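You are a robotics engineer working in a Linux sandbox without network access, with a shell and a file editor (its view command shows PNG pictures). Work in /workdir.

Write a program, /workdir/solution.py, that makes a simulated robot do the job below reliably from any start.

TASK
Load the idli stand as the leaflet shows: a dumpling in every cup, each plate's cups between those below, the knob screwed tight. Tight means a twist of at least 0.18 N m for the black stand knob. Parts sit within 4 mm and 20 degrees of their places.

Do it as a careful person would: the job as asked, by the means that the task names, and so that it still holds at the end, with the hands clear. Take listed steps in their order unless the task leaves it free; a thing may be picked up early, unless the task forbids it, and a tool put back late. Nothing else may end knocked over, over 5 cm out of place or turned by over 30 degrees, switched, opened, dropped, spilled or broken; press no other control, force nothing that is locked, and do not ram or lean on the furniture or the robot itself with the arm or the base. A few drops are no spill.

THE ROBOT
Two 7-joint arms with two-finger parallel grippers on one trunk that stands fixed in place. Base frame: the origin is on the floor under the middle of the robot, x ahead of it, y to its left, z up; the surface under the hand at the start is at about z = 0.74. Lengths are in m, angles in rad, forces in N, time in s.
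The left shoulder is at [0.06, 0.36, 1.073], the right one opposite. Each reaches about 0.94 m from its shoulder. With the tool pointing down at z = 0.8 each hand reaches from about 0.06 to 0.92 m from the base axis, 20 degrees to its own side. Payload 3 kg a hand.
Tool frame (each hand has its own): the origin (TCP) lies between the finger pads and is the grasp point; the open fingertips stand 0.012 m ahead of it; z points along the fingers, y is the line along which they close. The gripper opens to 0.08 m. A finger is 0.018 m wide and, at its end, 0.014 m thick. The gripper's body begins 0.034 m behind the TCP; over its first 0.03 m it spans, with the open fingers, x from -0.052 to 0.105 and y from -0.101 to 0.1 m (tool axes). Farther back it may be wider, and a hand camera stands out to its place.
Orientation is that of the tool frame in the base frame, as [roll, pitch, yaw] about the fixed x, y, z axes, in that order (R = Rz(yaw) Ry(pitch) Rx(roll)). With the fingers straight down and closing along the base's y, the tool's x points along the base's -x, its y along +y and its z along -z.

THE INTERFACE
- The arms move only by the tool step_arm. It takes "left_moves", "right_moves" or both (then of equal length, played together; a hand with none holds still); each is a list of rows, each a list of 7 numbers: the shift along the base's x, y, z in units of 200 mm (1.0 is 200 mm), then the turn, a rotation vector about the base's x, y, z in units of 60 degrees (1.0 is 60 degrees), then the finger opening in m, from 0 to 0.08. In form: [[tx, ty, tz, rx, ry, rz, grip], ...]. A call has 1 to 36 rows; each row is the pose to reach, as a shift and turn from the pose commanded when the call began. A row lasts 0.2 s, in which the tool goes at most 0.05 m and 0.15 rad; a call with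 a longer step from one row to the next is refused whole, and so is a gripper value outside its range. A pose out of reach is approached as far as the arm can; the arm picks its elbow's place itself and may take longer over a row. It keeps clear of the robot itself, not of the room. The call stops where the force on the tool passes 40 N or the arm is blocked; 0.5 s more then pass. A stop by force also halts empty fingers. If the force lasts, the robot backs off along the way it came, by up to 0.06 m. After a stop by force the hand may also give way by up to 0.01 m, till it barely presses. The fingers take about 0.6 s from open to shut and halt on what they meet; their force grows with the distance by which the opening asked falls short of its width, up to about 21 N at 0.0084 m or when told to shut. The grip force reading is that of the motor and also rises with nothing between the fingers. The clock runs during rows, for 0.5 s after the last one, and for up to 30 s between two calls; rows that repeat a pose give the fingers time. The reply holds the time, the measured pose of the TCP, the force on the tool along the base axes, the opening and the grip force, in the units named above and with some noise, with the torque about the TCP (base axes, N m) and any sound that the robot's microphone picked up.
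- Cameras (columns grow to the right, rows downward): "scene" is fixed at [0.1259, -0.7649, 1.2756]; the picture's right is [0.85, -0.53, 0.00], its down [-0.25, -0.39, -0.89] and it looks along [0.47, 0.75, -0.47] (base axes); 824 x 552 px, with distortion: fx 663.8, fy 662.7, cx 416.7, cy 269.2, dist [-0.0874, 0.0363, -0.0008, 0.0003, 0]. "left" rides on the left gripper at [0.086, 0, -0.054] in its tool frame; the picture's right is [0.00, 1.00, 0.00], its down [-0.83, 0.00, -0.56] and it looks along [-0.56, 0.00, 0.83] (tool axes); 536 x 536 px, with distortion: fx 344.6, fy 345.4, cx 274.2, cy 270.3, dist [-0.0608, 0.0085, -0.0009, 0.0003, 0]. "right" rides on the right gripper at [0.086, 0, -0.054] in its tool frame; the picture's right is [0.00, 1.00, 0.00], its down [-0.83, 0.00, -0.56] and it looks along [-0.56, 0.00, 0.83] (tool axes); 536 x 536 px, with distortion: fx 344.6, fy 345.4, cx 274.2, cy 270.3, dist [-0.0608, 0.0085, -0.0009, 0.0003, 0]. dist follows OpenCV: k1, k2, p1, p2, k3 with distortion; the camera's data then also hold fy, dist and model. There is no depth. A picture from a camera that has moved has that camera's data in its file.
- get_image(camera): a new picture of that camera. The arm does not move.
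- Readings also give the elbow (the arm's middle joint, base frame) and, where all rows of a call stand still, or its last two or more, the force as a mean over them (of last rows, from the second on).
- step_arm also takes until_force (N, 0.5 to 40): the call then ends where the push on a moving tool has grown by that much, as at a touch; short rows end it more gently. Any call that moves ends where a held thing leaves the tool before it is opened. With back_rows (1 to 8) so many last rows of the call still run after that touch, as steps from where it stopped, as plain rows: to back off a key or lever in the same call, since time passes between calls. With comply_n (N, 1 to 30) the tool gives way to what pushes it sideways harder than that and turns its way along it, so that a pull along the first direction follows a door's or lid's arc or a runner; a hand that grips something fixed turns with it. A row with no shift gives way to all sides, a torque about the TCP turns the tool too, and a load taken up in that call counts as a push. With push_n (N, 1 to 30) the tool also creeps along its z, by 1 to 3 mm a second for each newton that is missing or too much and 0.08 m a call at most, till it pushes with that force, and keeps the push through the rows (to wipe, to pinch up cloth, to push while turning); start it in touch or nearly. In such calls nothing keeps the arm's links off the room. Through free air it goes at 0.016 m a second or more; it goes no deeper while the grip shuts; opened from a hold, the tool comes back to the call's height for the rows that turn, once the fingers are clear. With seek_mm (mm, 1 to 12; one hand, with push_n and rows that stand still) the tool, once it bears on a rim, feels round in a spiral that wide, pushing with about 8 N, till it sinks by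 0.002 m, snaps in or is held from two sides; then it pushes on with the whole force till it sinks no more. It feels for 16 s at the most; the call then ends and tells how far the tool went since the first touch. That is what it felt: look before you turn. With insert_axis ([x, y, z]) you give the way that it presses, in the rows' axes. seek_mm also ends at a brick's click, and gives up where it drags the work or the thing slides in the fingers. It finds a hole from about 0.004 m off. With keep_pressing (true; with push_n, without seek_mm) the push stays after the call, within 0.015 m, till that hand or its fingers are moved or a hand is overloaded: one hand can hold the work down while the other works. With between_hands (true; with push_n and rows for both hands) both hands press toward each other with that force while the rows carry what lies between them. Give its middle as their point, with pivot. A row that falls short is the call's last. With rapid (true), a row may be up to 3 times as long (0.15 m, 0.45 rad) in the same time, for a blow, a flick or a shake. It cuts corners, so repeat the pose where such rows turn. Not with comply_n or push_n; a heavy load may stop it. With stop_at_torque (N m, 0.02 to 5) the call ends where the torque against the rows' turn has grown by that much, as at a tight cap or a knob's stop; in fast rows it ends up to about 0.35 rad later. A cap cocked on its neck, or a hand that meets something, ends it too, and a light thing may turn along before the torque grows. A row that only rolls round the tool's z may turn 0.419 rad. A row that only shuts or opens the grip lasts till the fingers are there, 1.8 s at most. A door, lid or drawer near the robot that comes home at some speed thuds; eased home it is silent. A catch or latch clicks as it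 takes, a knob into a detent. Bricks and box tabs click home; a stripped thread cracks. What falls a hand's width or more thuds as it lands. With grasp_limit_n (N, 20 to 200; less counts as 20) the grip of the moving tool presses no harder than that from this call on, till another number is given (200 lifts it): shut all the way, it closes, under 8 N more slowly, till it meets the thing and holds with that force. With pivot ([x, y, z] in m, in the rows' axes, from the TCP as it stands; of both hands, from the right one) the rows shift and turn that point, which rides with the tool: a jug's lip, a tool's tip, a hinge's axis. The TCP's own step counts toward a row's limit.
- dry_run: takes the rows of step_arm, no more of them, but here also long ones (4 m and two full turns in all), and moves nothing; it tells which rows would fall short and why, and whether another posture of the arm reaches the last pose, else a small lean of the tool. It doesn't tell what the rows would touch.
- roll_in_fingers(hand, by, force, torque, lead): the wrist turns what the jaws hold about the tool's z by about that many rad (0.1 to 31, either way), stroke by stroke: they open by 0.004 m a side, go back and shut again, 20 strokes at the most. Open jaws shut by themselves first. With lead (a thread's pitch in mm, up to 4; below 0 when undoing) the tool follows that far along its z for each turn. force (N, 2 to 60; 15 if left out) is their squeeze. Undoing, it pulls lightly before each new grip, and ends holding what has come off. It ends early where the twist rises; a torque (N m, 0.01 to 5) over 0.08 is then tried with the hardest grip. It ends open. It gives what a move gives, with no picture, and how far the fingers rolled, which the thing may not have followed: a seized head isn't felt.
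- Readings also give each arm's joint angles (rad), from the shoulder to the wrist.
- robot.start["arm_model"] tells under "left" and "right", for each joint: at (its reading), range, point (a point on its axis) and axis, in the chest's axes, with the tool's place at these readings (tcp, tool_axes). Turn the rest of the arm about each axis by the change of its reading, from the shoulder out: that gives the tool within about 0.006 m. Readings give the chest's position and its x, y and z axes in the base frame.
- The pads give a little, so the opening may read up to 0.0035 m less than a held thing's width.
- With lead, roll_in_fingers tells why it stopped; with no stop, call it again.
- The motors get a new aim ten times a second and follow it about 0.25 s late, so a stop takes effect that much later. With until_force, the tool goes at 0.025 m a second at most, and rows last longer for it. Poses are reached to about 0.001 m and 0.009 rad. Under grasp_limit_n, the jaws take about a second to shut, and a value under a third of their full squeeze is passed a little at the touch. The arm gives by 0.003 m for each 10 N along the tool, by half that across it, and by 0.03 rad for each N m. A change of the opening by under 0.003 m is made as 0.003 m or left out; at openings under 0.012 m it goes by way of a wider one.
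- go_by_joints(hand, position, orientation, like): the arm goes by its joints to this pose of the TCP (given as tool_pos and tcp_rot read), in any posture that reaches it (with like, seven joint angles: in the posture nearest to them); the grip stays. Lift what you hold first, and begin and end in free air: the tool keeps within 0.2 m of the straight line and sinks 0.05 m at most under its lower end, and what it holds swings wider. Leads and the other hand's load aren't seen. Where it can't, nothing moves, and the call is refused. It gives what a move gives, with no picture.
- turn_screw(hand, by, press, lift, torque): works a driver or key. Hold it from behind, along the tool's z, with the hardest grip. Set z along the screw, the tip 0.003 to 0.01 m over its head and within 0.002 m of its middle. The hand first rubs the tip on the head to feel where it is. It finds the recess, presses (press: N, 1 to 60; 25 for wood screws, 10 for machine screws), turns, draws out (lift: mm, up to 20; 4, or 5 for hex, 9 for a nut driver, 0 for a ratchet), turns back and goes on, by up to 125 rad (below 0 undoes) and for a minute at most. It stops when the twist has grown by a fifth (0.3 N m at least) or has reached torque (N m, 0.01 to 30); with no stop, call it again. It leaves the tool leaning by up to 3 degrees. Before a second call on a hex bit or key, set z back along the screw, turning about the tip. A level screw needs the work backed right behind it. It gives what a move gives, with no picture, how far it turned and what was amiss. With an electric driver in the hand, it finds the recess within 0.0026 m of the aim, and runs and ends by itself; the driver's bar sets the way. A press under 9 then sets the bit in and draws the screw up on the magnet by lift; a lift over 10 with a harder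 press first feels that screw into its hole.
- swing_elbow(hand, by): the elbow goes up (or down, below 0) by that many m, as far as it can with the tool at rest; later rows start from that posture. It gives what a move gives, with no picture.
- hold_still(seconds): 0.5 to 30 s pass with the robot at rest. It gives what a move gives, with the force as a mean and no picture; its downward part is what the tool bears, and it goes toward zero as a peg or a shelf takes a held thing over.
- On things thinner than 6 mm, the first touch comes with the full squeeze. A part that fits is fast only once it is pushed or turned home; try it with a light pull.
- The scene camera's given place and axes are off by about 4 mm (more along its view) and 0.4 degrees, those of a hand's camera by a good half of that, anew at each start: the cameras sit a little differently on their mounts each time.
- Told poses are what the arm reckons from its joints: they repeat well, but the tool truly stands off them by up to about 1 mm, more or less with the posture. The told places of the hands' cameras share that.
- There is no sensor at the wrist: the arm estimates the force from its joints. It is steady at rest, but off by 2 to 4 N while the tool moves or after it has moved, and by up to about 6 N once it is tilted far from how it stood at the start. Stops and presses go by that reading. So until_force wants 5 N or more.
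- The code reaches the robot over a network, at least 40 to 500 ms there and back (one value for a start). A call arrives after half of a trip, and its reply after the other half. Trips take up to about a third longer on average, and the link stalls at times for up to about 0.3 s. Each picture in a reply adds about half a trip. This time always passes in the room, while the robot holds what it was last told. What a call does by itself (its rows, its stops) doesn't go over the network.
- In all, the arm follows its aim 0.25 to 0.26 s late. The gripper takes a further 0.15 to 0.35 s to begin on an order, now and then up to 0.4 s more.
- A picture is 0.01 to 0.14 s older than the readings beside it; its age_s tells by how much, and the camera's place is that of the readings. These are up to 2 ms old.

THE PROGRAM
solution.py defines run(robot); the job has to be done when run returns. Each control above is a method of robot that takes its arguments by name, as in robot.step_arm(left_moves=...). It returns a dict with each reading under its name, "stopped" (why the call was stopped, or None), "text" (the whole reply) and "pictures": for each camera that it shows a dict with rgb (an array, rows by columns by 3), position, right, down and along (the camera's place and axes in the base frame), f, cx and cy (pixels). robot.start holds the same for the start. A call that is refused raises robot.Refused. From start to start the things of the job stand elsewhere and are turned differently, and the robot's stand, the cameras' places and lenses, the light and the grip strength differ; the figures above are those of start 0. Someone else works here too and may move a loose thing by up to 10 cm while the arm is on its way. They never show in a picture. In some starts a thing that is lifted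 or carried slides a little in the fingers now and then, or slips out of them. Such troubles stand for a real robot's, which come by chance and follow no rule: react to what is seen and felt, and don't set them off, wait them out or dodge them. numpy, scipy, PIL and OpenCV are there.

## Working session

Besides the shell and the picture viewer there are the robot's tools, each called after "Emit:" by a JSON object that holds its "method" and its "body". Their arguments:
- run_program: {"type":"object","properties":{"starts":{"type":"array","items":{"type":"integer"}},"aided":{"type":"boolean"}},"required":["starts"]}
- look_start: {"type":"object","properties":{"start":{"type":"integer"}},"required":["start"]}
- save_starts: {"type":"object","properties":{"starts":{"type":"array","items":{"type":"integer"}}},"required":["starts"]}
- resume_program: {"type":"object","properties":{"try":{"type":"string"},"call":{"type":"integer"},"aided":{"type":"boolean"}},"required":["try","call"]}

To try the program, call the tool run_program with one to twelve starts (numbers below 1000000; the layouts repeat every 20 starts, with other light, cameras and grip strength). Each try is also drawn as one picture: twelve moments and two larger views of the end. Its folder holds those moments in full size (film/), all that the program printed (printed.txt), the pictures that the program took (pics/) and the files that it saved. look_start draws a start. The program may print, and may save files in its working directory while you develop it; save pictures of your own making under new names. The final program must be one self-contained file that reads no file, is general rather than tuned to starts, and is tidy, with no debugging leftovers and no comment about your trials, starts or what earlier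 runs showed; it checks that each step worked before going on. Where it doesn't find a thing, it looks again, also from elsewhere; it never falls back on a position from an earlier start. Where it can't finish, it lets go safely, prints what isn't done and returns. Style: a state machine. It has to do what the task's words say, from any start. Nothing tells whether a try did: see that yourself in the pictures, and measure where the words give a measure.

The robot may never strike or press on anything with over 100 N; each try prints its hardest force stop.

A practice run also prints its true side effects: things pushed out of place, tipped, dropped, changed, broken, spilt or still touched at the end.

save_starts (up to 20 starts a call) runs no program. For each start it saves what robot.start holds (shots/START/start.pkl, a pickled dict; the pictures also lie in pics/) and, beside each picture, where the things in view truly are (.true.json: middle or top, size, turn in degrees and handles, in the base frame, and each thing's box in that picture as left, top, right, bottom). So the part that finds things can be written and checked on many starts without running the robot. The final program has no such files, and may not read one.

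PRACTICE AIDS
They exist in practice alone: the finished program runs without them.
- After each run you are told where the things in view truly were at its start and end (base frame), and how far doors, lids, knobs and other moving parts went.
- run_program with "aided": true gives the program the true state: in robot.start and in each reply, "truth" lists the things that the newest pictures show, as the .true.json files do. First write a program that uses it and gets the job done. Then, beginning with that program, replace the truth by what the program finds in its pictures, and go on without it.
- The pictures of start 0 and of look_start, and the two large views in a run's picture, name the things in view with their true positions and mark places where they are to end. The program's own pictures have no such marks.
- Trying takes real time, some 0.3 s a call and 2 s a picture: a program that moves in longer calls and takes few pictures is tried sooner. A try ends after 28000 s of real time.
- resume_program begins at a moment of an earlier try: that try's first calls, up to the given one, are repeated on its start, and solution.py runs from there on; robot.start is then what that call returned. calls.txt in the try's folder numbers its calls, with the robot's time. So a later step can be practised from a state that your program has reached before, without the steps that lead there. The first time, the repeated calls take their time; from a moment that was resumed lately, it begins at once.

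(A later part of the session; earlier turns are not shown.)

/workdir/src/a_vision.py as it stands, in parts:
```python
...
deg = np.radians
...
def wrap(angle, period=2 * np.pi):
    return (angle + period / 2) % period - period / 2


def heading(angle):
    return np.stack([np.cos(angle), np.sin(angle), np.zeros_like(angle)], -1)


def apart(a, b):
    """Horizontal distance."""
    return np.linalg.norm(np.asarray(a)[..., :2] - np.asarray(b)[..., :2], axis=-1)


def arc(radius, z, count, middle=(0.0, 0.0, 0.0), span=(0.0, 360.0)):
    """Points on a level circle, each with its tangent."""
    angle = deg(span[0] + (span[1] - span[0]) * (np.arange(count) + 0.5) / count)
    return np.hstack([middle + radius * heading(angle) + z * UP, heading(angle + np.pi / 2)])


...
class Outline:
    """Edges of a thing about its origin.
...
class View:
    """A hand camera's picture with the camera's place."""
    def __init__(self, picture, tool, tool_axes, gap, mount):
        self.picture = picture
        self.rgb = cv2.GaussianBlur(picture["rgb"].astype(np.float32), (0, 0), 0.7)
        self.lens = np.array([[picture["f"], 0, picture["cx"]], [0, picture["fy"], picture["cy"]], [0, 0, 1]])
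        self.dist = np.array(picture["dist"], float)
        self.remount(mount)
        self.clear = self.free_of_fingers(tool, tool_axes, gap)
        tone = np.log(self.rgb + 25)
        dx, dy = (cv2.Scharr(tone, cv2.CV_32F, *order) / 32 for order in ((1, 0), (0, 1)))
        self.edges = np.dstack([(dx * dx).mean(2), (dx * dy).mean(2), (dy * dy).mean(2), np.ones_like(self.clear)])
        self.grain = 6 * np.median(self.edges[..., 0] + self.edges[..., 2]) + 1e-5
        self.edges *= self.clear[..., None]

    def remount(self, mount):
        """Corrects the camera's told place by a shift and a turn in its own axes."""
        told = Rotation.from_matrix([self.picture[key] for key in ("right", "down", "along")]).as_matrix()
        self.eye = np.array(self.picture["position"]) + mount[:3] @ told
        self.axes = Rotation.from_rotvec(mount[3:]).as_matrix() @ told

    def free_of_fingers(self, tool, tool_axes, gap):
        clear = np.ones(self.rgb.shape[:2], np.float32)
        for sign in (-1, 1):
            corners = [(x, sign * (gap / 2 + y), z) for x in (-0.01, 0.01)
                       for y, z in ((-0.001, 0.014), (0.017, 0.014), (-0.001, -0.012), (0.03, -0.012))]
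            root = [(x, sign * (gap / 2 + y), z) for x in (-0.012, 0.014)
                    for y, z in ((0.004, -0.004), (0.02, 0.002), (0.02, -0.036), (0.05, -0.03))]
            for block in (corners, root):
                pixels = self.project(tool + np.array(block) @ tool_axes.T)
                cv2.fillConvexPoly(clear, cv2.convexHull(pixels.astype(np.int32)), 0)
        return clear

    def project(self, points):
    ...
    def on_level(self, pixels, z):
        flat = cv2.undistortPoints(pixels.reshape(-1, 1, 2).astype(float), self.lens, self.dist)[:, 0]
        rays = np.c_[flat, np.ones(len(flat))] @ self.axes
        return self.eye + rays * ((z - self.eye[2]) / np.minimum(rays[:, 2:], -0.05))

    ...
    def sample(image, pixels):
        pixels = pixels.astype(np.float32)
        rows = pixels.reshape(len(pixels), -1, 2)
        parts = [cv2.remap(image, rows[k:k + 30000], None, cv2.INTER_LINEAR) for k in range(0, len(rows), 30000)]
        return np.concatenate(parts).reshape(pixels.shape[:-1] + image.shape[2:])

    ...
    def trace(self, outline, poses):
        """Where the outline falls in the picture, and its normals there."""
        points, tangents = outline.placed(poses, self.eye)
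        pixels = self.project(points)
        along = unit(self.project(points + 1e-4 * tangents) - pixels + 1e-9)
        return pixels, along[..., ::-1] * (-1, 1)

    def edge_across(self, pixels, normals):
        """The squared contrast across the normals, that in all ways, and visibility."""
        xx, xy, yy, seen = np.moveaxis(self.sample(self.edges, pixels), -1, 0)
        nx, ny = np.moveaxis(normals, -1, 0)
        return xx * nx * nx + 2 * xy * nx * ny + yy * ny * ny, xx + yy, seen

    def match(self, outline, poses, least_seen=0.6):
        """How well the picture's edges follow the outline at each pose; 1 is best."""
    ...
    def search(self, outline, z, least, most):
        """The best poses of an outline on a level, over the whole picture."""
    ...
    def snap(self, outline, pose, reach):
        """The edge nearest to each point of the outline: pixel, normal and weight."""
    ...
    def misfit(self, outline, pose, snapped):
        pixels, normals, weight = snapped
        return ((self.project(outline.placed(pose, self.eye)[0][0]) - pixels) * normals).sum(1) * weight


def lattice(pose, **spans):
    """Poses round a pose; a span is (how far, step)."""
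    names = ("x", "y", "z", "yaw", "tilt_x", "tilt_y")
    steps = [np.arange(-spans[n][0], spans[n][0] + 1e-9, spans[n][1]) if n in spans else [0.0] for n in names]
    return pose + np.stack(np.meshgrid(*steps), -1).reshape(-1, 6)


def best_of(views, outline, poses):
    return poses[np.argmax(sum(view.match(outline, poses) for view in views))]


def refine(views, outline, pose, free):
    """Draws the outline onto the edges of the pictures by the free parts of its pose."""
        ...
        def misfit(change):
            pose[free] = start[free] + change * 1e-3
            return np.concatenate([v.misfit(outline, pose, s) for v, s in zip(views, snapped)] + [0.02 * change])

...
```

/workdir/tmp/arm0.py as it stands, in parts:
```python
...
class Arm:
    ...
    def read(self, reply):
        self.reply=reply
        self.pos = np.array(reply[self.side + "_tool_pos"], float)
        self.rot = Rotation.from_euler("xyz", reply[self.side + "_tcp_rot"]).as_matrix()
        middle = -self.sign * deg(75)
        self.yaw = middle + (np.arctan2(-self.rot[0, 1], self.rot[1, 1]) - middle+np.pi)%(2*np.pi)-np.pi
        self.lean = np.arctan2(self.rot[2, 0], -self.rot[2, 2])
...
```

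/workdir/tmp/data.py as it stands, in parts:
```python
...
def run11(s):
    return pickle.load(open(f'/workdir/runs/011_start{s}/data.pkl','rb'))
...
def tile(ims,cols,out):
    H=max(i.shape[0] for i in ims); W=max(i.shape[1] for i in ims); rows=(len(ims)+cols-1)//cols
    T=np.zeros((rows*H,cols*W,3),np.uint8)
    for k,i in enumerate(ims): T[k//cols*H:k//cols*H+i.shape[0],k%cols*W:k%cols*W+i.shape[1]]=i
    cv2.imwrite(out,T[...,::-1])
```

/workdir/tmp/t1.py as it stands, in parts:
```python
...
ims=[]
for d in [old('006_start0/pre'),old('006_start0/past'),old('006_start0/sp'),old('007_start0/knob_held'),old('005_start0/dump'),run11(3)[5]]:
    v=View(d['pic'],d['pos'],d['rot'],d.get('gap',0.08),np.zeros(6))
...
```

View /workdir/tmp/m.png

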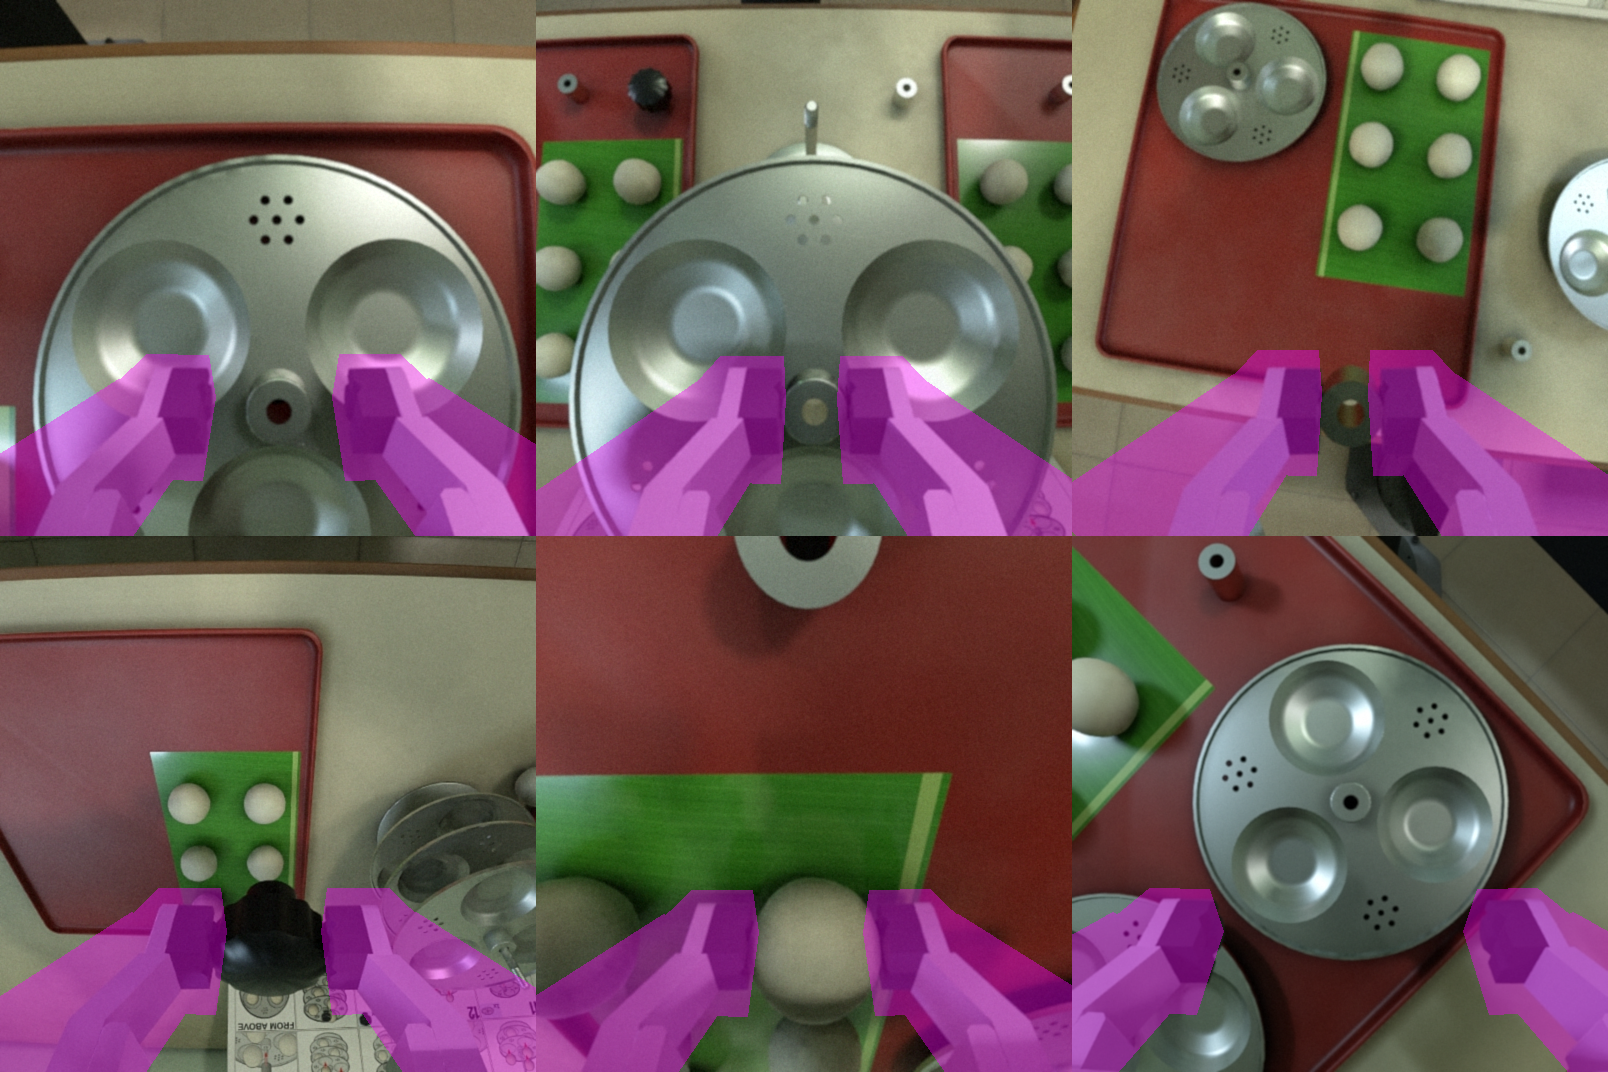

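```bash
cd /workdir; python - <<'E'
s=open('src/a_vision.py').read()
s=s.replace("""for y, z in ((-0.001, 0.014), (0.017, 0.014), (-0.001, -0.012), (0.03, -0.012))]""","""for y, z in ((-0.001, 0.014), (0.016, 0.014), (-0.001, -0.011), (0.018, -0.011))]""")
s=s.replace("""for x in (-0.012, 0.014)
                    for y, z in ((0.004, -0.004), (0.02, 0.002), (0.02, -0.036), (0.05, -0.03))]""","""for x in (-0.012, 0.012)
                    for y, z in ((0.002, -0.004), (0.017, 0.0), (0.016, -0.036), (0.036, -0.032))]""")
s=s.replace("self.grain = 6 *","self.grain = 3 *")
open('src/a_vision.py','w').write(s)
E
cat > tmp/t2.py <<'E'
from data import *
from a_vision import *
import time
CUPS=0.044*heading(deg([0,120,240]))
HOLES=[0.0577*heading(a)+r*heading(b) for a in deg([60,180,300]) for r,b in [(0,0.)]+[(0.0076,b) for b in deg(np.arange(30,390,60))]]
PLATE_RIM=Outline(arc(0.078,0.012,40))
PLATE_HOLES=Outline(*[arc(0.0015,0.012,6,h) for h in HOLES])
def find_plates(v,z):
    out=[]
    for p in v.search(PLATE_RIM,z,0.35,5):
        q=best_of([v],PLATE_HOLES,lattice(p,x=(0.003,0.001),y=(0.003,0.001),yaw=(deg(60),deg(1))))
        q=refine([v],PLATE_HOLES,q,[0,1,3])
        out.append((q,v.match(PLATE_RIM,q)[0],v.match(PLATE_HOLES,q)[0]))
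    return out
if __name__=='__main__':
  for s in (1,3,9,15):
    for d in run11(s)[:5]+run11(s)[11:13]:
        t=time.time(); v=View(d['pic'],d['pos'],d['rot'],0.08,np.zeros(6))
        T=[t for t in d['truth'] if 'plate' in t['name']]
        o=[]
        for q,a,b in find_plates(v,0.744):
            k=min(T,key=lambda t:apart(t['centre'],q)); e=(q[:2]-k['centre'][:2])*1000
            o.append(f"[{e.round(1) if abs(e).max()<20 else 'F'} {np.degrees(wrap(q[3]-deg(k['yaw']+90),deg(120))):.1f} {a:.2f} {b:.2f}]")
        print(s,d['side'],d['tag'],len(T),' '.join(o),round(time.time()-t,1))
E
cd tmp; python t2.py
```

```text
1 left survey 3 [F 38.8 0.57 0.01] [F -45.1 0.39 0.04] [F 26.9 0.52 -0.01] [[ 2.2 -6.9] 3.1 0.59 0.13] [F -3.3 0.41 0.07] 1.0
1 left survey 3 [F 32.5 0.40 0.05] [F -22.6 0.34 0.06] [F 15.2 0.28 -0.00] [F 1.3 0.37 0.02] [F 28.9 0.39 0.02] 0.9
1 left survey 3 [[-3.3  2.4] -0.0 0.85 0.81] [[-1.5  2.2] -0.0 0.91 0.82] [F 21.1 0.45 0.02] [F -30.5 0.34 -0.03] [F 32.3 0.45 -0.01] 0.9
1 left survey 3 [[-0.6  2.3] -0.1 0.97 0.78] [[-1.9  2.4] -0.1 0.91 0.77] [F 23.1 0.57 0.04] [F -28.0 0.37 0.01] [F -44.2 0.52 0.05] 0.9
1 left calib 3 [[-1.2  1.9] -0.0 0.89 0.88] [[0.9 1.8] -0.1 0.94 0.87] [[-14.7  11. ] -8.7 0.43 0.13] [F -48.9 0.36 0.02] [[ 8.7 15.2] -0.1 0.25 0.08] 0.9
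1 right survey 3 [F 29.8 0.89 0.73] [[-0.7 -2.8] -0.3 0.93 0.62] [F 17.9 0.64 0.07] [F 43.5 0.47 -0.01] [F -16.9 0.49 0.00] 0.9
1 right survey 3 [F 29.7 0.96 0.66] [[-0.9 -2.5] -0.4 0.92 0.59] [F -21.6 0.51 0.00] [F -16.8 0.37 0.02] [F 30.5 0.39 0.04] 0.9
3 left survey 3 [[-1.9  1.8] -0.4 0.95 0.66] [[-2.4  2.4] -0.5 0.92 0.64] [F -39.4 0.41 -0.01] [F 17.7 0.35 -0.01] [F 22.9 0.42 -0.00] 0.9
3 left survey 3 [[-2.8  2.6] -0.4 0.84 0.67] [[-2.4  2.2] -0.4 0.90 0.66] [F -42.8 0.50 -0.01] [F 20.4 0.40 -0.01] [F 51.3 0.43 0.01] 0.9
3 left survey 3 [[-2.3  3.1] -0.3 0.88 0.54] [[-2.5  2.9] -0.4 0.96 0.56] [F 14.7 0.42 0.01] [F -6.7 0.47 0.04] [F 56.2 0.47 0.01] 0.9
3 left survey 3 [[-3.6  1.8] -0.5 0.98 0.52] [[-3.4  2.3] -0.4 0.95 0.57] [[ 7. 18.] -11.7 0.50 0.11] [F 47.4 0.37 0.00] [F -24.1 0.33 0.04] 1.0
3 left calib 3 [[-2.   1.6] -0.5 0.97 0.62] [[-1.9  2.1] -0.5 0.93 0.62] [[-17.3  11.8] -10.5 0.34 0.08] [F -22.8 0.26 0.02] [F -37.0 0.34 0.03] 1.0
3 right survey 3 [[ 0.3 -1.5] -0.3 0.82 0.78] [F 29.3 0.45 0.42] [F 32.1 0.29 0.23] [F -0.9 0.37 0.03] [F -8.3 0.42 0.03] 1.0
3 right survey 3 [F 29.7 0.84 0.77] [[-1.2 -0.9] -0.2 0.85 0.76] [F 25.5 0.40 0.05] [F -58.3 0.48 -0.01] [F 25.5 0.38 0.01] 0.9
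9 left survey 3 [[ 0.9 -0.3] 0.7 0.98 0.41] [F 59.0 0.51 0.02] [[13.5  0. ] -8.7 0.38 0.13] [F -54.0 0.38 -0.01] [F 47.6 0.44 0.07] 0.9
9 left survey 3 [[0.6 0.4] 0.7 0.99 0.38] [[0.2 2.5] -3.3 0.89 0.42] [F -13.5 0.44 0.01] [F -15.5 0.40 0.05] [F 10.9 0.37 0.08] 0.9
9 left survey 3 [[-4.2 -1.4] 4.1 0.70 0.38] [[ 3.8 -1.7] 4.1 0.87 0.37] [F 49.8 0.44 -0.00] [F 5.1 0.38 0.02] [F 59.2 0.38 -0.01] 0.9
9 left survey 3 [[ 0.7 -1.2] 4.0 0.84 0.34] [[-4.9  1.1] 4.1 0.74 0.38] [F 9.3 0.41 -0.01] [F 29.9 0.50 -0.03] [[-17.9  12.2] -11.7 0.39 0.05] 0.9
9 left calib 3 [[ 1.3 -2.4] 4.1 0.73 0.52] [[-0.4 -1.6] 3.9 0.63 0.43] [[-11.2  13.4] -3.7 0.47 0.12] [F -42.3 0.41 -0.03] [F -30.4 0.30 -0.01] 0.9
9 right survey 3 [[0.8 0.3] 0.1 0.97 0.51] [F 32.0 0.72 0.10] [F 46.6 0.47 -0.00] [F 57.2 0.47 -0.00] [F 16.3 0.44 -0.01] 0.9
9 right survey 3 [F 30.1 0.96 0.50] [[1.3 0. ] 0.0 0.96 0.55] [F 33.8 0.28 0.06] [F 42.6 0.44 0.06] [F 8.4 0.38 0.04] 0.9
15 left survey 3 [[-0.5 -1.3] 0.2 0.97 0.45] [F -34.3 0.44 -0.00] [[13.8 -6.7] -4.1 0.39 0.09] [F -2.1 0.42 -0.01] [F 1.4 0.45 0.00] 1.0
15 left survey 3 [[-0.1 -0.7] 0.2 0.99 0.40] [[-0.8 -0.6] 0.2 0.97 0.42] [F -35.6 0.47 -0.01] [F -17.5 0.40 0.04] [F 59.3 0.40 0.01] 1.1
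15 left survey 3 [[-1.3  0.6] 0.1 0.98 0.32] [[0.2 0.4] 0.3 0.97 0.32] [F -0.1 0.52 0.03] [F 3.1 0.43 0.01] [F 4.1 0.49 -0.01] 1.0
15 left survey 3 [[-1.8  0.6] 0.2 0.98 0.35] [[-0.5  0.5] 0.3 0.98 0.27] [F -42.7 0.48 -0.00] [F -6.4 0.36 0.01] [F 21.5 0.46 0.04] 0.9
15 left calib 3 [[1.2 4.4] 3.9 0.79 0.37] [[ 1.3 -0.4] 3.9 0.80 0.43] [[12.2 14.8] -12.5 0.42 0.09] [F -32.3 0.43 -0.00] [F -32.3 0.38 0.04] 1.0
15 right survey 3 [[ 2.5 -2.7] -3.9 0.81 0.39] [F 30.8 0.74 0.18] [F 56.4 0.42 -0.02] [F 43.2 0.31 -0.03] [F -38.6 0.33 -0.02] 0.9
15 right survey 3 [F 33.6 0.86 0.43] [[-1.9 -1. ] -3.8 0.79 0.41] [F -57.7 0.34 -0.01] [F -14.6 0.29 -0.03] [F -12.0 0.47 0.01] 1.0
```

```bash
cd /workdir/tmp; cat > t3.py <<'E'
from t2 import *
ims=[]
for d in [run11(3)[6],run11(1)[17],run11(3)[8],old('006_start0/pre')]:
    v=View(d['pic'],d['pos'],d['rot'],d.get('gap',0.08),np.zeros(6))
    q=max(find_plates(v,0.744),key=lambda o:o[2])[0]
    q=refine([v],PLATE_HOLES,q,[0,1,2,3,4,5]); print(q.round(4),v.match(PLATE_HOLES,q))
    def prof(mid,z,rs,span=(0,360)):
        out=[]
        for r in rs:
            o=Outline(*[arc(r,z,60,m,span) for m in mid]); a,t,s=v.edge_across(*v.trace(o,q)); out.append((np.sqrt(np.maximum(a,0))*s).sum()/s.sum())
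        out=np.array(out); k=[i for i in range(1,len(rs)-1) if out[i]>out[i-1] and out[i]>=out[i+1]]
        return [(round(rs[i]*1000,2),round(out[i],3)) for i in k]
    print(' rim',prof([np.zeros(3)],0.012,np.arange(0.073,0.083,0.0001)))
    print(' cup',prof(CUPS,0.012,np.arange(0.025,0.031,0.0001)))
    print(' cupb',prof(CUPS,0.001,np.arange(0.008,0.022,0.0001)))
    print(' hub',prof([np.zeros(3)],0.024,np.arange(0.002,0.012,0.0001)))
    print(' holes',prof(HOLES,0.012,np.arange(0.0005,0.003,0.0001)))
    R=Rotation.from_euler('zxy',q[3:]).as_matrix(); g=np.arange(-0.085,0.085,0.00022)
    P=q[:3]+(np.stack([*np.meshgrid(g,g),np.full((len(g),)*2,0.012)],-1))@R.T
    ims.append(v.sample(d['pic']['rgb'],v.project(P)))
tile(ims,2,'m.png')
E
python t3.py | sed 's/np.float64//g;s/np.float32//g'
```

```text
[ 0.4012  0.3712  0.7416  0.0105  0.0033 -0.0009] [0.95536795]
 rim [((76.6), (0.147)), ((78.1), (0.162)), ((80.3), (0.265)), ((82.7), (0.016))]
 cup [((29.2), (0.088))]
 cupb [((12.5), (0.055))]
 hub [((3.0), (0.445)), ((5.6), (0.004)), ((8.5), (0.041)), ((9.6), (0.059))]
 holes [((1.0), (0.392))]
[ 0.4693 -0.2415  0.7413  0.2922 -0.002  -0.0025] [0.94879902]
 rim [((76.6), (0.143)), ((78.2), (0.149)), ((80.4), (0.251))]
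 cup [((29.2), (0.104))]
 cupb [((12.0), (0.045)), ((14.1), (0.043))]
 hub [((2.8), (0.487)), ((6.1), (0.002)), ((9.2), (0.052)), ((9.6), (0.054))]
 holes [((1.0), (0.342))]
[ 0.577   0.3724  0.7415  0.532  -0.0136  0.0022] [0.60917134]
 rim [((79.0), (0.131))]
 cup [((29.1), (0.073))]
 cupb [((13.3), (0.031)), ((17.0), (0.029)), ((19.2), (0.033)), ((19.4), (0.034))]
 hub [((2.6), (0.252)), ((7.4), (0.045)), ((9.6), (0.065))]
 holes [((1.4), (0.102))]
[ 4.683e-01  4.270e-01  7.409e-01  1.800e-03 -5.000e-04  7.000e-04] [0.52046318]
 rim [((74.7), (0.014)), ((77.7), (0.093)), ((79.1), (0.117)), ((81.3), (0.142))]
 cup [((26.1), (0.01)), ((28.5), (0.04)), ((29.9), (0.03))]
 cupb [((11.1), (0.019)), ((11.3), (0.019)), ((13.4), (0.018)), ((15.8), (0.015)), ((21.8), (0.019))]
 hub [((5.0), (0.047)), ((5.8), (0.053)), ((6.0), (0.054)), ((6.3), (0.053)), ((9.0), (0.023)), ((10.0), (0.043))]
 holes [((1.2), (0.407))]
```

View /workdir/tmp/m.png

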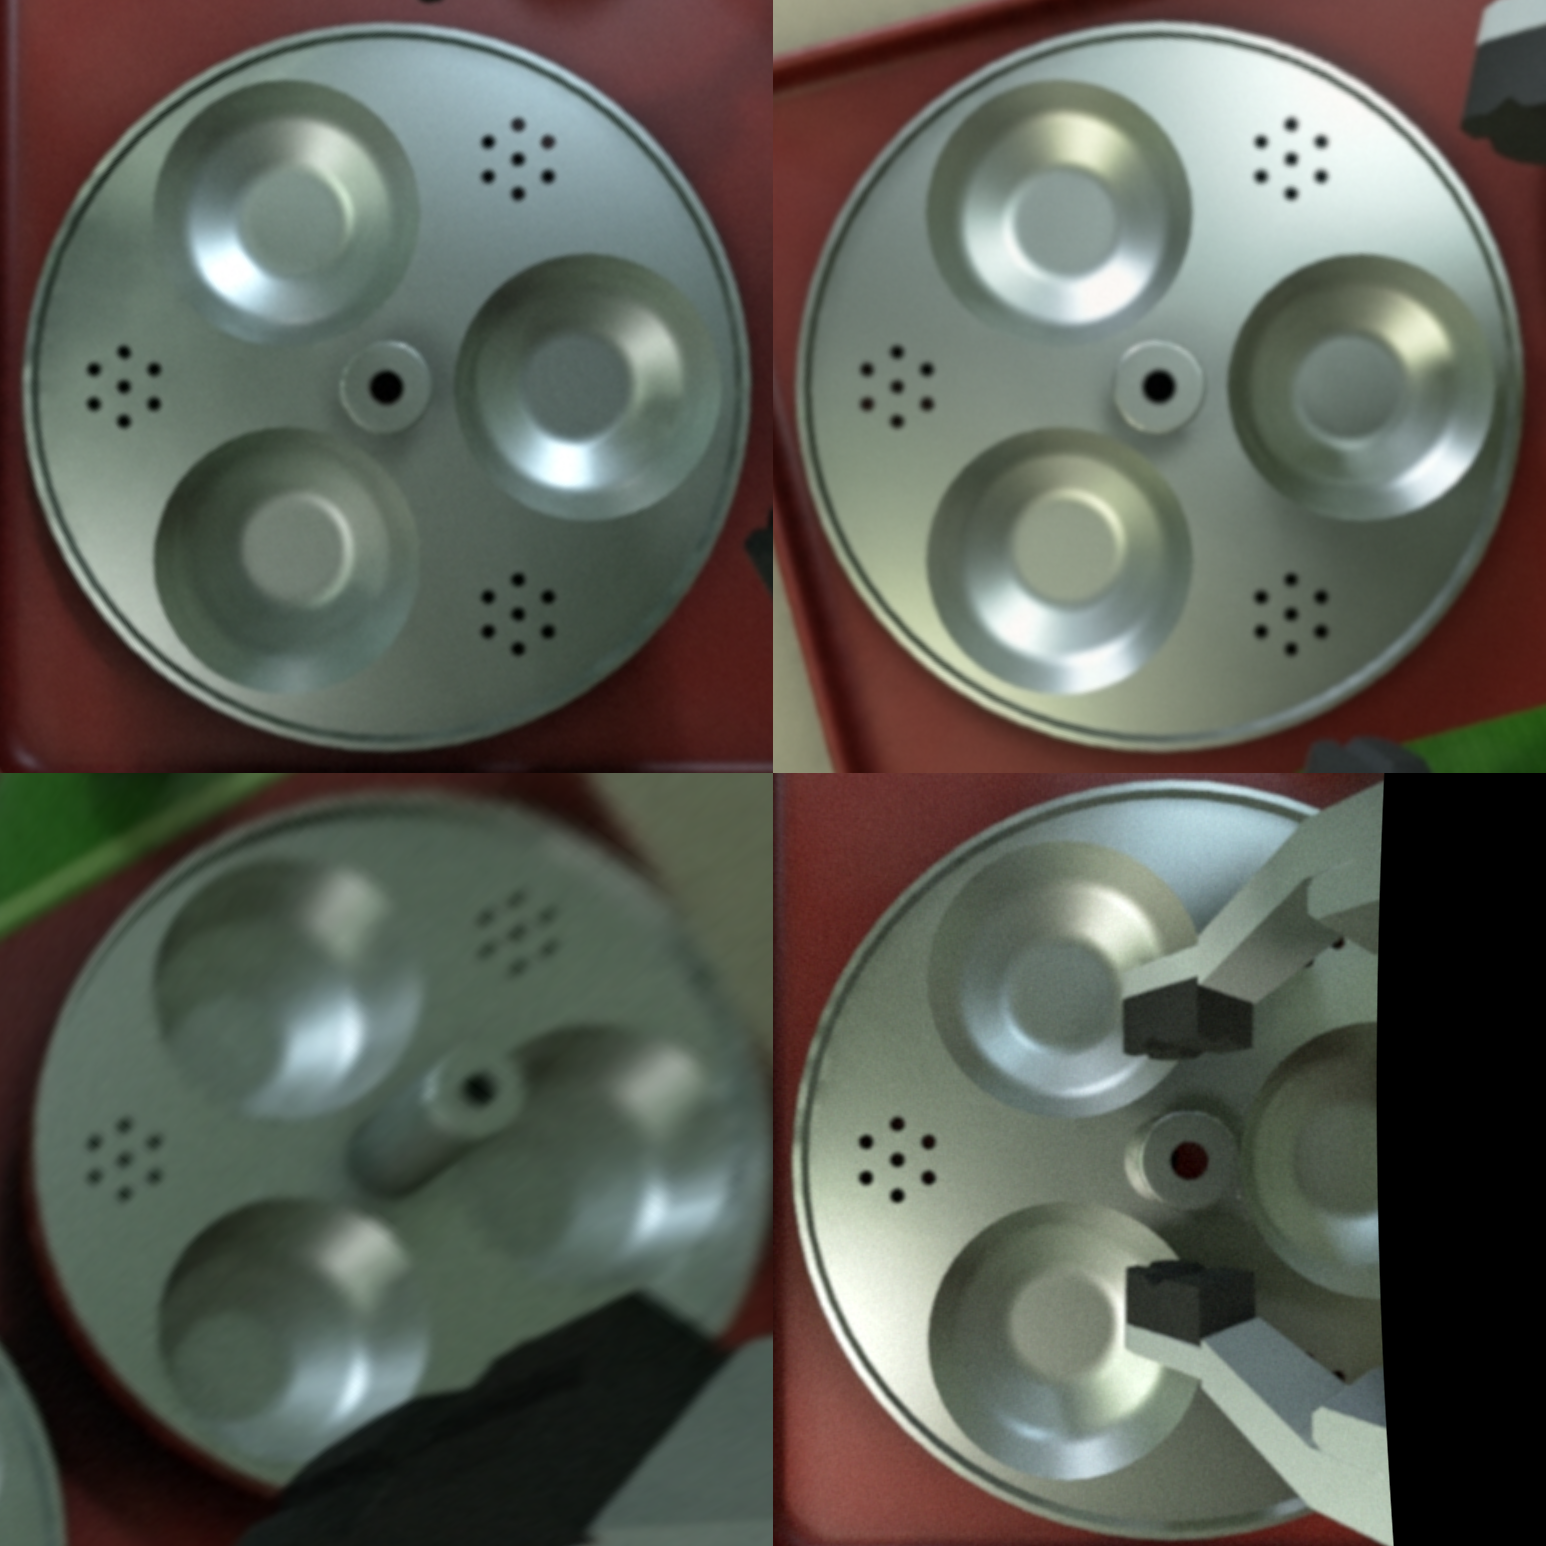

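```bash
cd /workdir; python - <<'E'
s=open('src/a_vision.py').read()
s=s.replace("""        tone = np.log(self.rgb + 25)
        dx, dy = (cv2.Scharr(tone, cv2.CV_32F, *order) / 32 for order in ((1, 0), (0, 1)))
""","""        light = cv2.GaussianBlur(self.rgb, (0, 0), 8).mean(2, keepdims=True) + 25
        dx, dy = (cv2.Scharr(self.rgb, cv2.CV_32F, *order) / 32 / light for order in ((1, 0), (0, 1)))
""")
open('src/a_vision.py','w').write(s)
E
cd tmp; cat > t2.py <<'E'
from data import *
from a_vision import *
import time
CUPS=0.044*heading(deg([0,120,240]))
HOLES=[0.0577*heading(a)+r*heading(b) for a in deg([60,180,300]) for r,b in [(0,0.)]+[(0.0076,b) for b in deg(np.arange(30,390,60))]]
PLATE_RIM=Outline(arc(0.079,0.012,40))
PLATE_HOLES=Outline(*[arc(0.0015,0.012,6,h) for h in HOLES])
PLATE=Outline(*[arc(0.0015,0.012,6,h) for h in HOLES],*[arc(0.029,0.012,30,c) for c in CUPS],arc(0.0795,0.012,60))
PLATE_CUPS=Outline(*[arc(0.029,0.012,24,c) for c in CUPS])
def find_plates(v,z):
    out=[]
    for p in v.search(PLATE_RIM,z,0.55,4):
        q=best_of([v],PLATE,lattice(p,x=(0.002,0.002),y=(0.002,0.002),yaw=(deg(60),deg(1))))
        q=best_of([v],PLATE,lattice(q,x=(0.002,0.001),y=(0.002,0.001),z=(0.004,0.002),yaw=(deg(2),deg(1))))
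        q=refine([v],PLATE,q,[0,1,2,3])
        out.append((q,v.match(PLATE_RIM,q)[0],v.match(PLATE_HOLES,q)[0],v.match(PLATE_CUPS,q)[0]))
    return out
if __name__=='__main__':
  for s in (1,3,9,15):
    for d in run11(s)[1:5]+run11(s)[11:13]:
        t=time.time(); v=View(d['pic'],d['pos'],d['rot'],0.08,np.zeros(6))
        T=[t for t in d['truth'] if 'plate' in t['name']]
        o=[]
        for q,a,b,c in find_plates(v,0.744):
            k=min(T,key=lambda t:apart(t['centre'],q)); e=(q[:3]-k['centre']+[0,0,0.012])*1000
            o.append(f"[{e.round(1) if abs(e).max()<20 else 'F'} {np.degrees(wrap(q[3]-deg(k['yaw']+90),deg(120))):.1f} {a:.2f} {b:.2f} {c:.2f}]")
        print(s,d['side'],d['tag'],' '.join(o),round(time.time()-t,1))
E
python t2.py
cat > t4.py <<'E'
from t2 import *
def calibrate(views,poses,groups,O=PLATE_HOLES):
    mount=np.zeros(6)
    snapped=[v.snap(O,p,2.0) for v,p in zip(views,poses)]
    G=sorted(set(groups)); base=np.array([poses[groups.index(g)][:4] for g in G])
    def f(x):
        m=x[:6]*1e-3; r=[]
        for v,s,g,p in zip(views,snapped,groups,poses):
            v.remount(m); k=G.index(g); q=np.r_[base[k]+x[6+4*k:10+4*k]*1e-3,0,0]; q[2]=base[0][2]+x[8]*1e-3
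            q[3]=p[3]+wrap(q[3]-p[3],deg(120))
            r.append(v.misfit(O,q,s))
        return np.concatenate(r+[x[:3]/2.5*1.0,x[3:6]/5*1.0])
    r=least_squares(f,np.zeros(6+4*len(G)),loss='soft_l1',f_scale=0.5); res=f(r.x)
    return r.x[:6]*1e-3,base[0]+r.x[6:10]*1e-3,[round(float(np.sqrt((a**2).mean())),2) for a in np.split(res[:-6],len(views))]
if __name__=='__main__':
  M={}
  for s in (1,3,6,9,12,15):
    D=run11(s)
    for side in('left','right'):
        C=[d for d in D if d['tag']=='calib' and d['side']==side]; views=[];poses=[];tr=[]
        for d in C:
            v=View(d['pic'],d['pos'],d['rot'],0.08,np.zeros(6)); mid=v.on_level(np.array([[274,270.]]),0.756)[0]
            q=min([o for o in find_plates(v,0.744) if o[2]>0.3],key=lambda o:apart(o[0],mid))[0]
            views.append(v); poses.append(refine([v],PLATE_HOLES,q,[0,1,2,3])); tr.append(min([t for t in d['truth'] if 'plate' in t['name']],key=lambda t:apart(t['centre'],q))['centre'])
        groups=[tr.index(t) for t in tr]
        m,p,res=calibrate(views,poses,groups); M[s,side]=m
        print(s,side,groups,(m[:3]*1e3).round(1),np.degrees(m[3:]).round(2),((p[:3]-tr[0]+[0,0,0.012])*1e3).round(1),res)
  pickle.dump(M,open('mounts.pkl','wb'))
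E
python t4.py
```

```text
1 left survey  0.5
1 left survey [[-1.5  2.3  0.1] -0.0 0.98 0.82 0.83] [[-3.2  2.4  0.7] -0.0 0.95 0.77 0.87] 0.6
1 left survey [[ 0.2  2.6 -1. ] -0.1 1.00 0.77 0.79] [[-2.   2.6 -0.1] -0.1 0.98 0.77 0.70] [F 49.1 0.45 0.01 0.25] 0.7
1 left calib [[1.  1.8 0. ] -0.1 0.99 0.87 0.81] [[-1.2  1.8  0.8] -0.0 0.99 0.87 0.76] 0.6
1 right survey [[-0.5 -4.  -2.7] -0.3 0.97 0.74 0.93] [F 30.0 0.94 0.70 0.75] [F 0.3 0.61 -0.01 0.30] 0.7
1 right survey [F 29.7 1.00 0.76 0.98] [[-2.2 -4.  -3. ] -0.4 0.95 0.71 0.76] 0.6
3 left survey [[-4.7  4.6 -2.9] -0.4 0.90 0.71 0.86] [[-2.8  4.1 -2.6] -0.4 0.96 0.71 0.74] 0.6
3 left survey [[-4.9  2.9 -3.7] -0.3 0.92 0.72 0.77] [[-3.1  2.7 -3.4] -0.3 0.97 0.74 0.75] 0.6
3 left survey [[-2.3  1.6 -3.5] -0.5 0.98 0.73 0.80] [[-4.   2.  -3.2] -0.4 0.96 0.74 0.70] 0.6
3 left calib [[-2.   2.1 -2.4] -0.4 0.96 0.84 0.69] [[-0.   1.8 -3.2] -0.5 0.98 0.84 0.79] 0.7
3 right survey [[ 0.3 -1.6  0.2] -0.3 0.93 0.77 0.86] 0.6
3 right survey [F 29.7 0.95 0.77 0.93] [[-1.6 -1.4 -0.5] -0.2 0.91 0.74 0.56] 0.6
9 left survey [[-2.8  5.9 -8.3] 0.5 0.98 0.68 0.86] [[-0.6  5.1 -8.7] 0.4 0.99 0.77 0.85] 0.6
9 left survey [[-0.8  1.7 -8.5] 0.3 0.98 0.75 0.76] [[-2.7  2.7 -8.6] 0.4 0.97 0.76 0.85] 0.6
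9 left survey [[ 1.   1.2 -8.3] 0.3 0.99 0.77 0.81] [[-0.9  2.2 -8.3] 0.4 0.98 0.76 0.73] 0.6
9 left calib [[-1.   1.3 -7.9] 0.4 0.99 0.88 0.73] [[ 1.1  0.3 -8.3] 0.3 0.88 0.62 0.74] 0.6
9 right survey [[ 0.9 -2.5 -4.8] 0.1 0.97 0.76 0.94] [F 31.7 0.78 0.02 0.27] [F 13.9 0.67 -0.00 0.25] 0.7
9 right survey [F 30.1 0.97 0.75 0.98] [[-0.6 -2.6 -4.5] 0.0 0.96 0.74 0.69] 0.6
15 left survey [[-2.8  3.6 -7.5] 0.2 0.96 0.72 0.92] [[-0.5  3.8 -7.1] 0.1 0.95 0.75 0.72] 0.6
15 left survey [[-2.2 -0.  -5.9] 0.1 0.96 0.74 0.79] [[-0.6  0.5 -5.6] 0.2 0.97 0.76 0.74] [[14.4 14.2 -1.3] -36.1 0.53 0.02 0.20] [[-9.7 16.7  3.3] -25.8 0.56 0.06 0.16] 0.7
15 left survey [[-0.2  0.4 -6. ] 0.2 0.98 0.76 0.69] [[ 1.6  0.9 -6.1] 0.2 0.98 0.71 0.71] [F -6.4 0.64 0.03 0.32] [[8.4 9.7 2. ] 2.0 0.51 0.04 0.22] 0.7
15 left calib [[-0.6  0.7 -5.1] 0.2 0.98 0.85 0.73] [[ 1.5  1.1 -6. ] 0.2 0.97 0.85 0.70] 0.6
15 right survey [[-0.1 -4.7 -8.8] -0.1 0.96 0.72 0.88] [F 30.9 0.74 0.09 0.23] 0.6
15 right survey [F 29.9 0.97 0.75 0.94] [[-1.6 -5.4 -9.7] -0.1 0.95 0.69 0.63] 0.6
1 left [0, 1, 1, 1, 1] [-0.9  0.9  1.2] [0.   0.09 0.09] [-0.3  0.5 -0.1] [0.22, 0.18, 0.29, 0.19, 0.13]
1 right [0, 0, 0, 0, 0] [-0.4  1.1 -1.9] [-0.2  -0.5   0.29] [-1.   0.1 -0.7] [0.24, 0.33, 0.57, 0.31, 0.55]
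3 left [0, 0, 0, 0, 0] [-1.5  0.8 -2. ] [ 0.11  0.06 -0.05] [-0.7  0.3 -0.3] [0.23, 0.33, 0.31, 0.32, 0.25]
3 right [0, 0, 0, 0, 0] [-1.5 -1.8  3.4] [-0.12  0.08  0.12] [-1.4 -0.3 -0.5] [0.28, 0.3, 0.34, 0.23, 0.15]
6 left [0, 0, 0, 0, 0] [-0.6 -0.4 -3.3] [-0.09 -0.01 -0.01] [-1.3 -0.2 -0.5] [0.26, 0.21, 0.28, 0.19, 0.17]
6 right [0, 0, 0, 0, 0] [ 0. -1. -5.] [-0.06 -0.02 -0.12] [-0.3  0.2 -0.4] [0.24, 0.14, 0.25, 5.36, 0.26]
9 left [0, 0, 0, 0, 0] [-0.6  0.7 -2.3] [0.24 0.05 0.03] [ 1.1  0.3 -4.8] [0.32, 5.61, 0.34, 0.31, 4.31]
9 right [0, 0, 0, 0, 0] [-1.8 -1.  -3.6] [ 0.2  -0.37  0.19] [ 1.  -0.1 -0.3] [0.26, 0.22, 0.15, 0.2, 0.23]
12 left [0, 0, 0, 0, 0] [ 1.4  0.3 -1.8] [ 0.07  0.18 -0.  ] [-0.   0.6  0.2] [0.21, 0.48, 0.37, 0.38, 0.74]
12 right [0, 0, 0, 0, 0] [ 0.8  0.1 -1.1] [ 0.31  0.11 -0.27] [ 0.4  1.  -1. ] [0.25, 0.14, 0.32, 0.15, 0.23]
15 left [0, 0, 0, 0, 0] [-1.8 -0.4 -4.7] [ 0.11 -0.03 -0.22] [-0.4 -0.9 -0.3] [0.23, 0.26, 0.25, 0.25, 0.23]
15 right [0, 0, 0, 0, 0] [ 4.900e+00  2.000e-01 -2.422e+02] [ 0.    0.82 24.03] [ -0.3  -1.6 238.7] [1.56, 4.4, 4.32, 2.99, 14.39]
```

```bash
cd /workdir; cat > src/b_things.py <<'E'
from a_vision import *

# Sizes of the parts; heights count from a part's foot.
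TRAY = 0.004
PLATE_RADIUS, PLATE_FACE, HUB_TOP = 0.0795, 0.012, 0.024
CUP_CIRCLE, CUP_TURN = 0.044, deg(120)
SPACER_RADIUS, SPACER_TOP = 0.009, 0.020
DUMPLING_RADIUS, DUMPLING_MIDDLE = 0.0187, 0.017
KNOB_RADIUS, KNOB_HEAD, KNOB_TOP = 0.0165, 0.020, 0.030
STAND_RADIUS, FIRST_SEAT, TIER, ROD_TOP = 0.060, 0.018, 0.040, 0.172

STEAM_HOLES = [arc(0.0015, PLATE_FACE, 6, 0.0577 * heading(a) + r * heading(b))
               for a in deg([60, 180, 300]) for r, b in [(0, 0.0)] + [(0.0076, b) for b in deg(range(30, 390, 60))]]
CUP_RIMS = [arc(0.029, PLATE_FACE, 30, CUP_CIRCLE * heading(a)) for a in deg([0, 120, 240])]
HOLES = Outline(*STEAM_HOLES)
CUPS = Outline(*CUP_RIMS)
RIM = Outline(arc(PLATE_RADIUS, PLATE_FACE, 40))
PLATE = Outline(*STEAM_HOLES, *CUP_RIMS, arc(PLATE_RADIUS, PLATE_FACE, 60))
SPACER = Outline(arc(SPACER_RADIUS, SPACER_TOP, 20), arc(0.0034, SPACER_TOP, 16))
DUMPLING = Outline(arc(DUMPLING_RADIUS, 0, 32), facing="round")
KNOB = Outline(arc(KNOB_RADIUS, 0, 36), facing="round")
BASE = Outline(arc(STAND_RADIUS, 0.002, 40))


def fit_plate(view, guess):
    pose = best_of([view], RIM, lattice(guess, x=(0.004, 0.001), y=(0.004, 0.001), z=(0.012, 0.002)))
    pose = best_of([view], PLATE, lattice(pose, x=(0.001, 0.001), y=(0.001, 0.001), yaw=(deg(60), deg(1))))
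    pose = best_of([view], PLATE, lattice(pose, x=(0.002, 0.001), y=(0.002, 0.001), z=(0.004, 0.001), yaw=(deg(1), deg(1))))
    return refine([view], PLATE, pose, [0, 1, 2, 3])


def find_plates(view, level):
    fits = [fit_plate(view, guess) for guess in view.search(RIM, level, 0.5, 4)]
    return distinct([pose for pose in fits if view.match(HOLES, pose) > 0.35 and view.match(CUPS, pose) > 0.4], 0.05)


def distinct(poses, gap):
    kept = []
    for pose in poses:
        if all(apart(pose, other) > gap for other in kept):
            kept.append(pose)
    return kept


def calibrate(views, poses):
    """The camera's offset on its mount, from several views of one plate at rest.

    Gives the offset, the plate's pose and the worst view's misfit in pixels.
    """
    snapped = [view.snap(HOLES, refine([view], HOLES, pose, [0, 1, 2, 3]), 2.0) for view, pose in zip(views, poses)]
    first = np.r_[np.mean(poses, 0)[:3], poses[0][3:]]
    turns = [np.round((pose[3] - first[3]) / CUP_TURN) * CUP_TURN for pose in poses]

    def misfits(change):
        for view, edges, turn in zip(views, snapped, turns):
            view.remount(change[:6] * 1e-3)
            yield view.misfit(HOLES, first + np.r_[change[6:9] * 1e-3, change[9] * 1e-3 + turn, 0, 0], edges)

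    def cost(change):
        return np.concatenate([*misfits(change), change[:6] / (2.5, 2.5, 5, 5, 5, 5)])

    change = least_squares(cost, np.zeros(10), loss="soft_l1", f_scale=0.5).x
    worst = max(np.sqrt(np.mean(errors ** 2)) for errors in misfits(change))
    return change[:6] * 1e-3, first + np.r_[change[6:] * 1e-3, 0, 0], worst
E
cd tmp; cat > t4.py <<'E'
from data import *
from b_things import *
M={}
for s in (1,3,6,9,12,15):
    D=run11(s)
    for side in('left','right'):
        C=[d for d in D if d['tag']=='calib' and d['side']==side]; views=[];poses=[];tr=[]; z=0.744
        for d in C:
            v=View(d['pic'],d['pos'],d['rot'],0.08,np.zeros(6)); mid=v.on_level(np.array([[274,270.]]),0.756)[0]
            q=min(find_plates(v,z),key=lambda o:apart(o,mid)); z=q[2]
            views.append(v); poses.append(q); tr.append(min([t for t in d['truth'] if 'plate' in t['name']],key=lambda t:apart(t['centre'],q))['centre'])
        k=[i for i in range(5) if tr[i]==tr[-1]]
        m,p,res=calibrate([views[i] for i in k],[poses[i] for i in k]); M[s,side]=m,p[2]-0.004
        print(s,side,k,(m[:3]*1e3).round(1),np.degrees(m[3:]).round(2),((p[:3]-tr[-1]+[0,0,0.012])*1e3).round(1),round(res,2))
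pickle.dump(M,open('mounts.pkl','wb'))
E
python t4.py
```

```text
1 left [1, 2, 3, 4] [-0.8  0.9  1.2] [0.01 0.1  0.09] [ 0.1  0.1 -0.1] 0.29
1 right [0, 1, 2, 3, 4] [-0.4  1.1 -1.9] [-0.2  -0.5   0.29] [-1.   0.1 -0.7] 0.57
3 left [0, 1, 2, 3, 4] [-1.5  0.8 -2. ] [ 0.11  0.06 -0.05] [-0.7  0.3 -0.3] 0.33
3 right [0, 1, 2, 3, 4] [-1.5 -1.8  3.4] [-0.12  0.08  0.12] [-1.4 -0.3 -0.5] 0.34
6 left [0, 1, 2, 3, 4] [-0.6 -0.4 -3.4] [-0.09 -0.01 -0.01] [-1.3 -0.2 -0.5] 0.28
6 right [0, 1, 2, 3, 4] [ 0.1 -1.2 -5.1] [-0.06  0.01 -0.19] [-0.5  0.2 -0.5] 0.35
9 left [0, 1, 2, 3, 4] [-0.3  1.1 -6.8] [ 0.16  0.17 -0.03] [ 1.   0.1 -0.3] 0.29
9 right [0, 1, 2, 3, 4] [-1.8 -1.  -3.6] [ 0.2  -0.37  0.19] [ 1.  -0.1 -0.3] 0.26
12 left [0, 1, 2, 3, 4] [ 1.4  0.3 -1.8] [ 0.06  0.18 -0.  ] [-0.   0.6  0.2] 0.74
12 right [0, 1, 2, 3, 4] [ 0.8  0.1 -1.1] [ 0.31  0.11 -0.27] [ 0.4  1.  -1. ] 0.32
15 left [0, 1, 2, 3, 4] [-1.8 -0.4 -4.7] [ 0.11 -0.03 -0.22] [-0.4 -0.9 -0.3] 0.26
15 right [0, 1, 2, 3, 4] [ 1.6  1.2 -7.8] [-0.06 -0.09 -0.13] [ 0.6 -0.4 -0.4] 0.23
```

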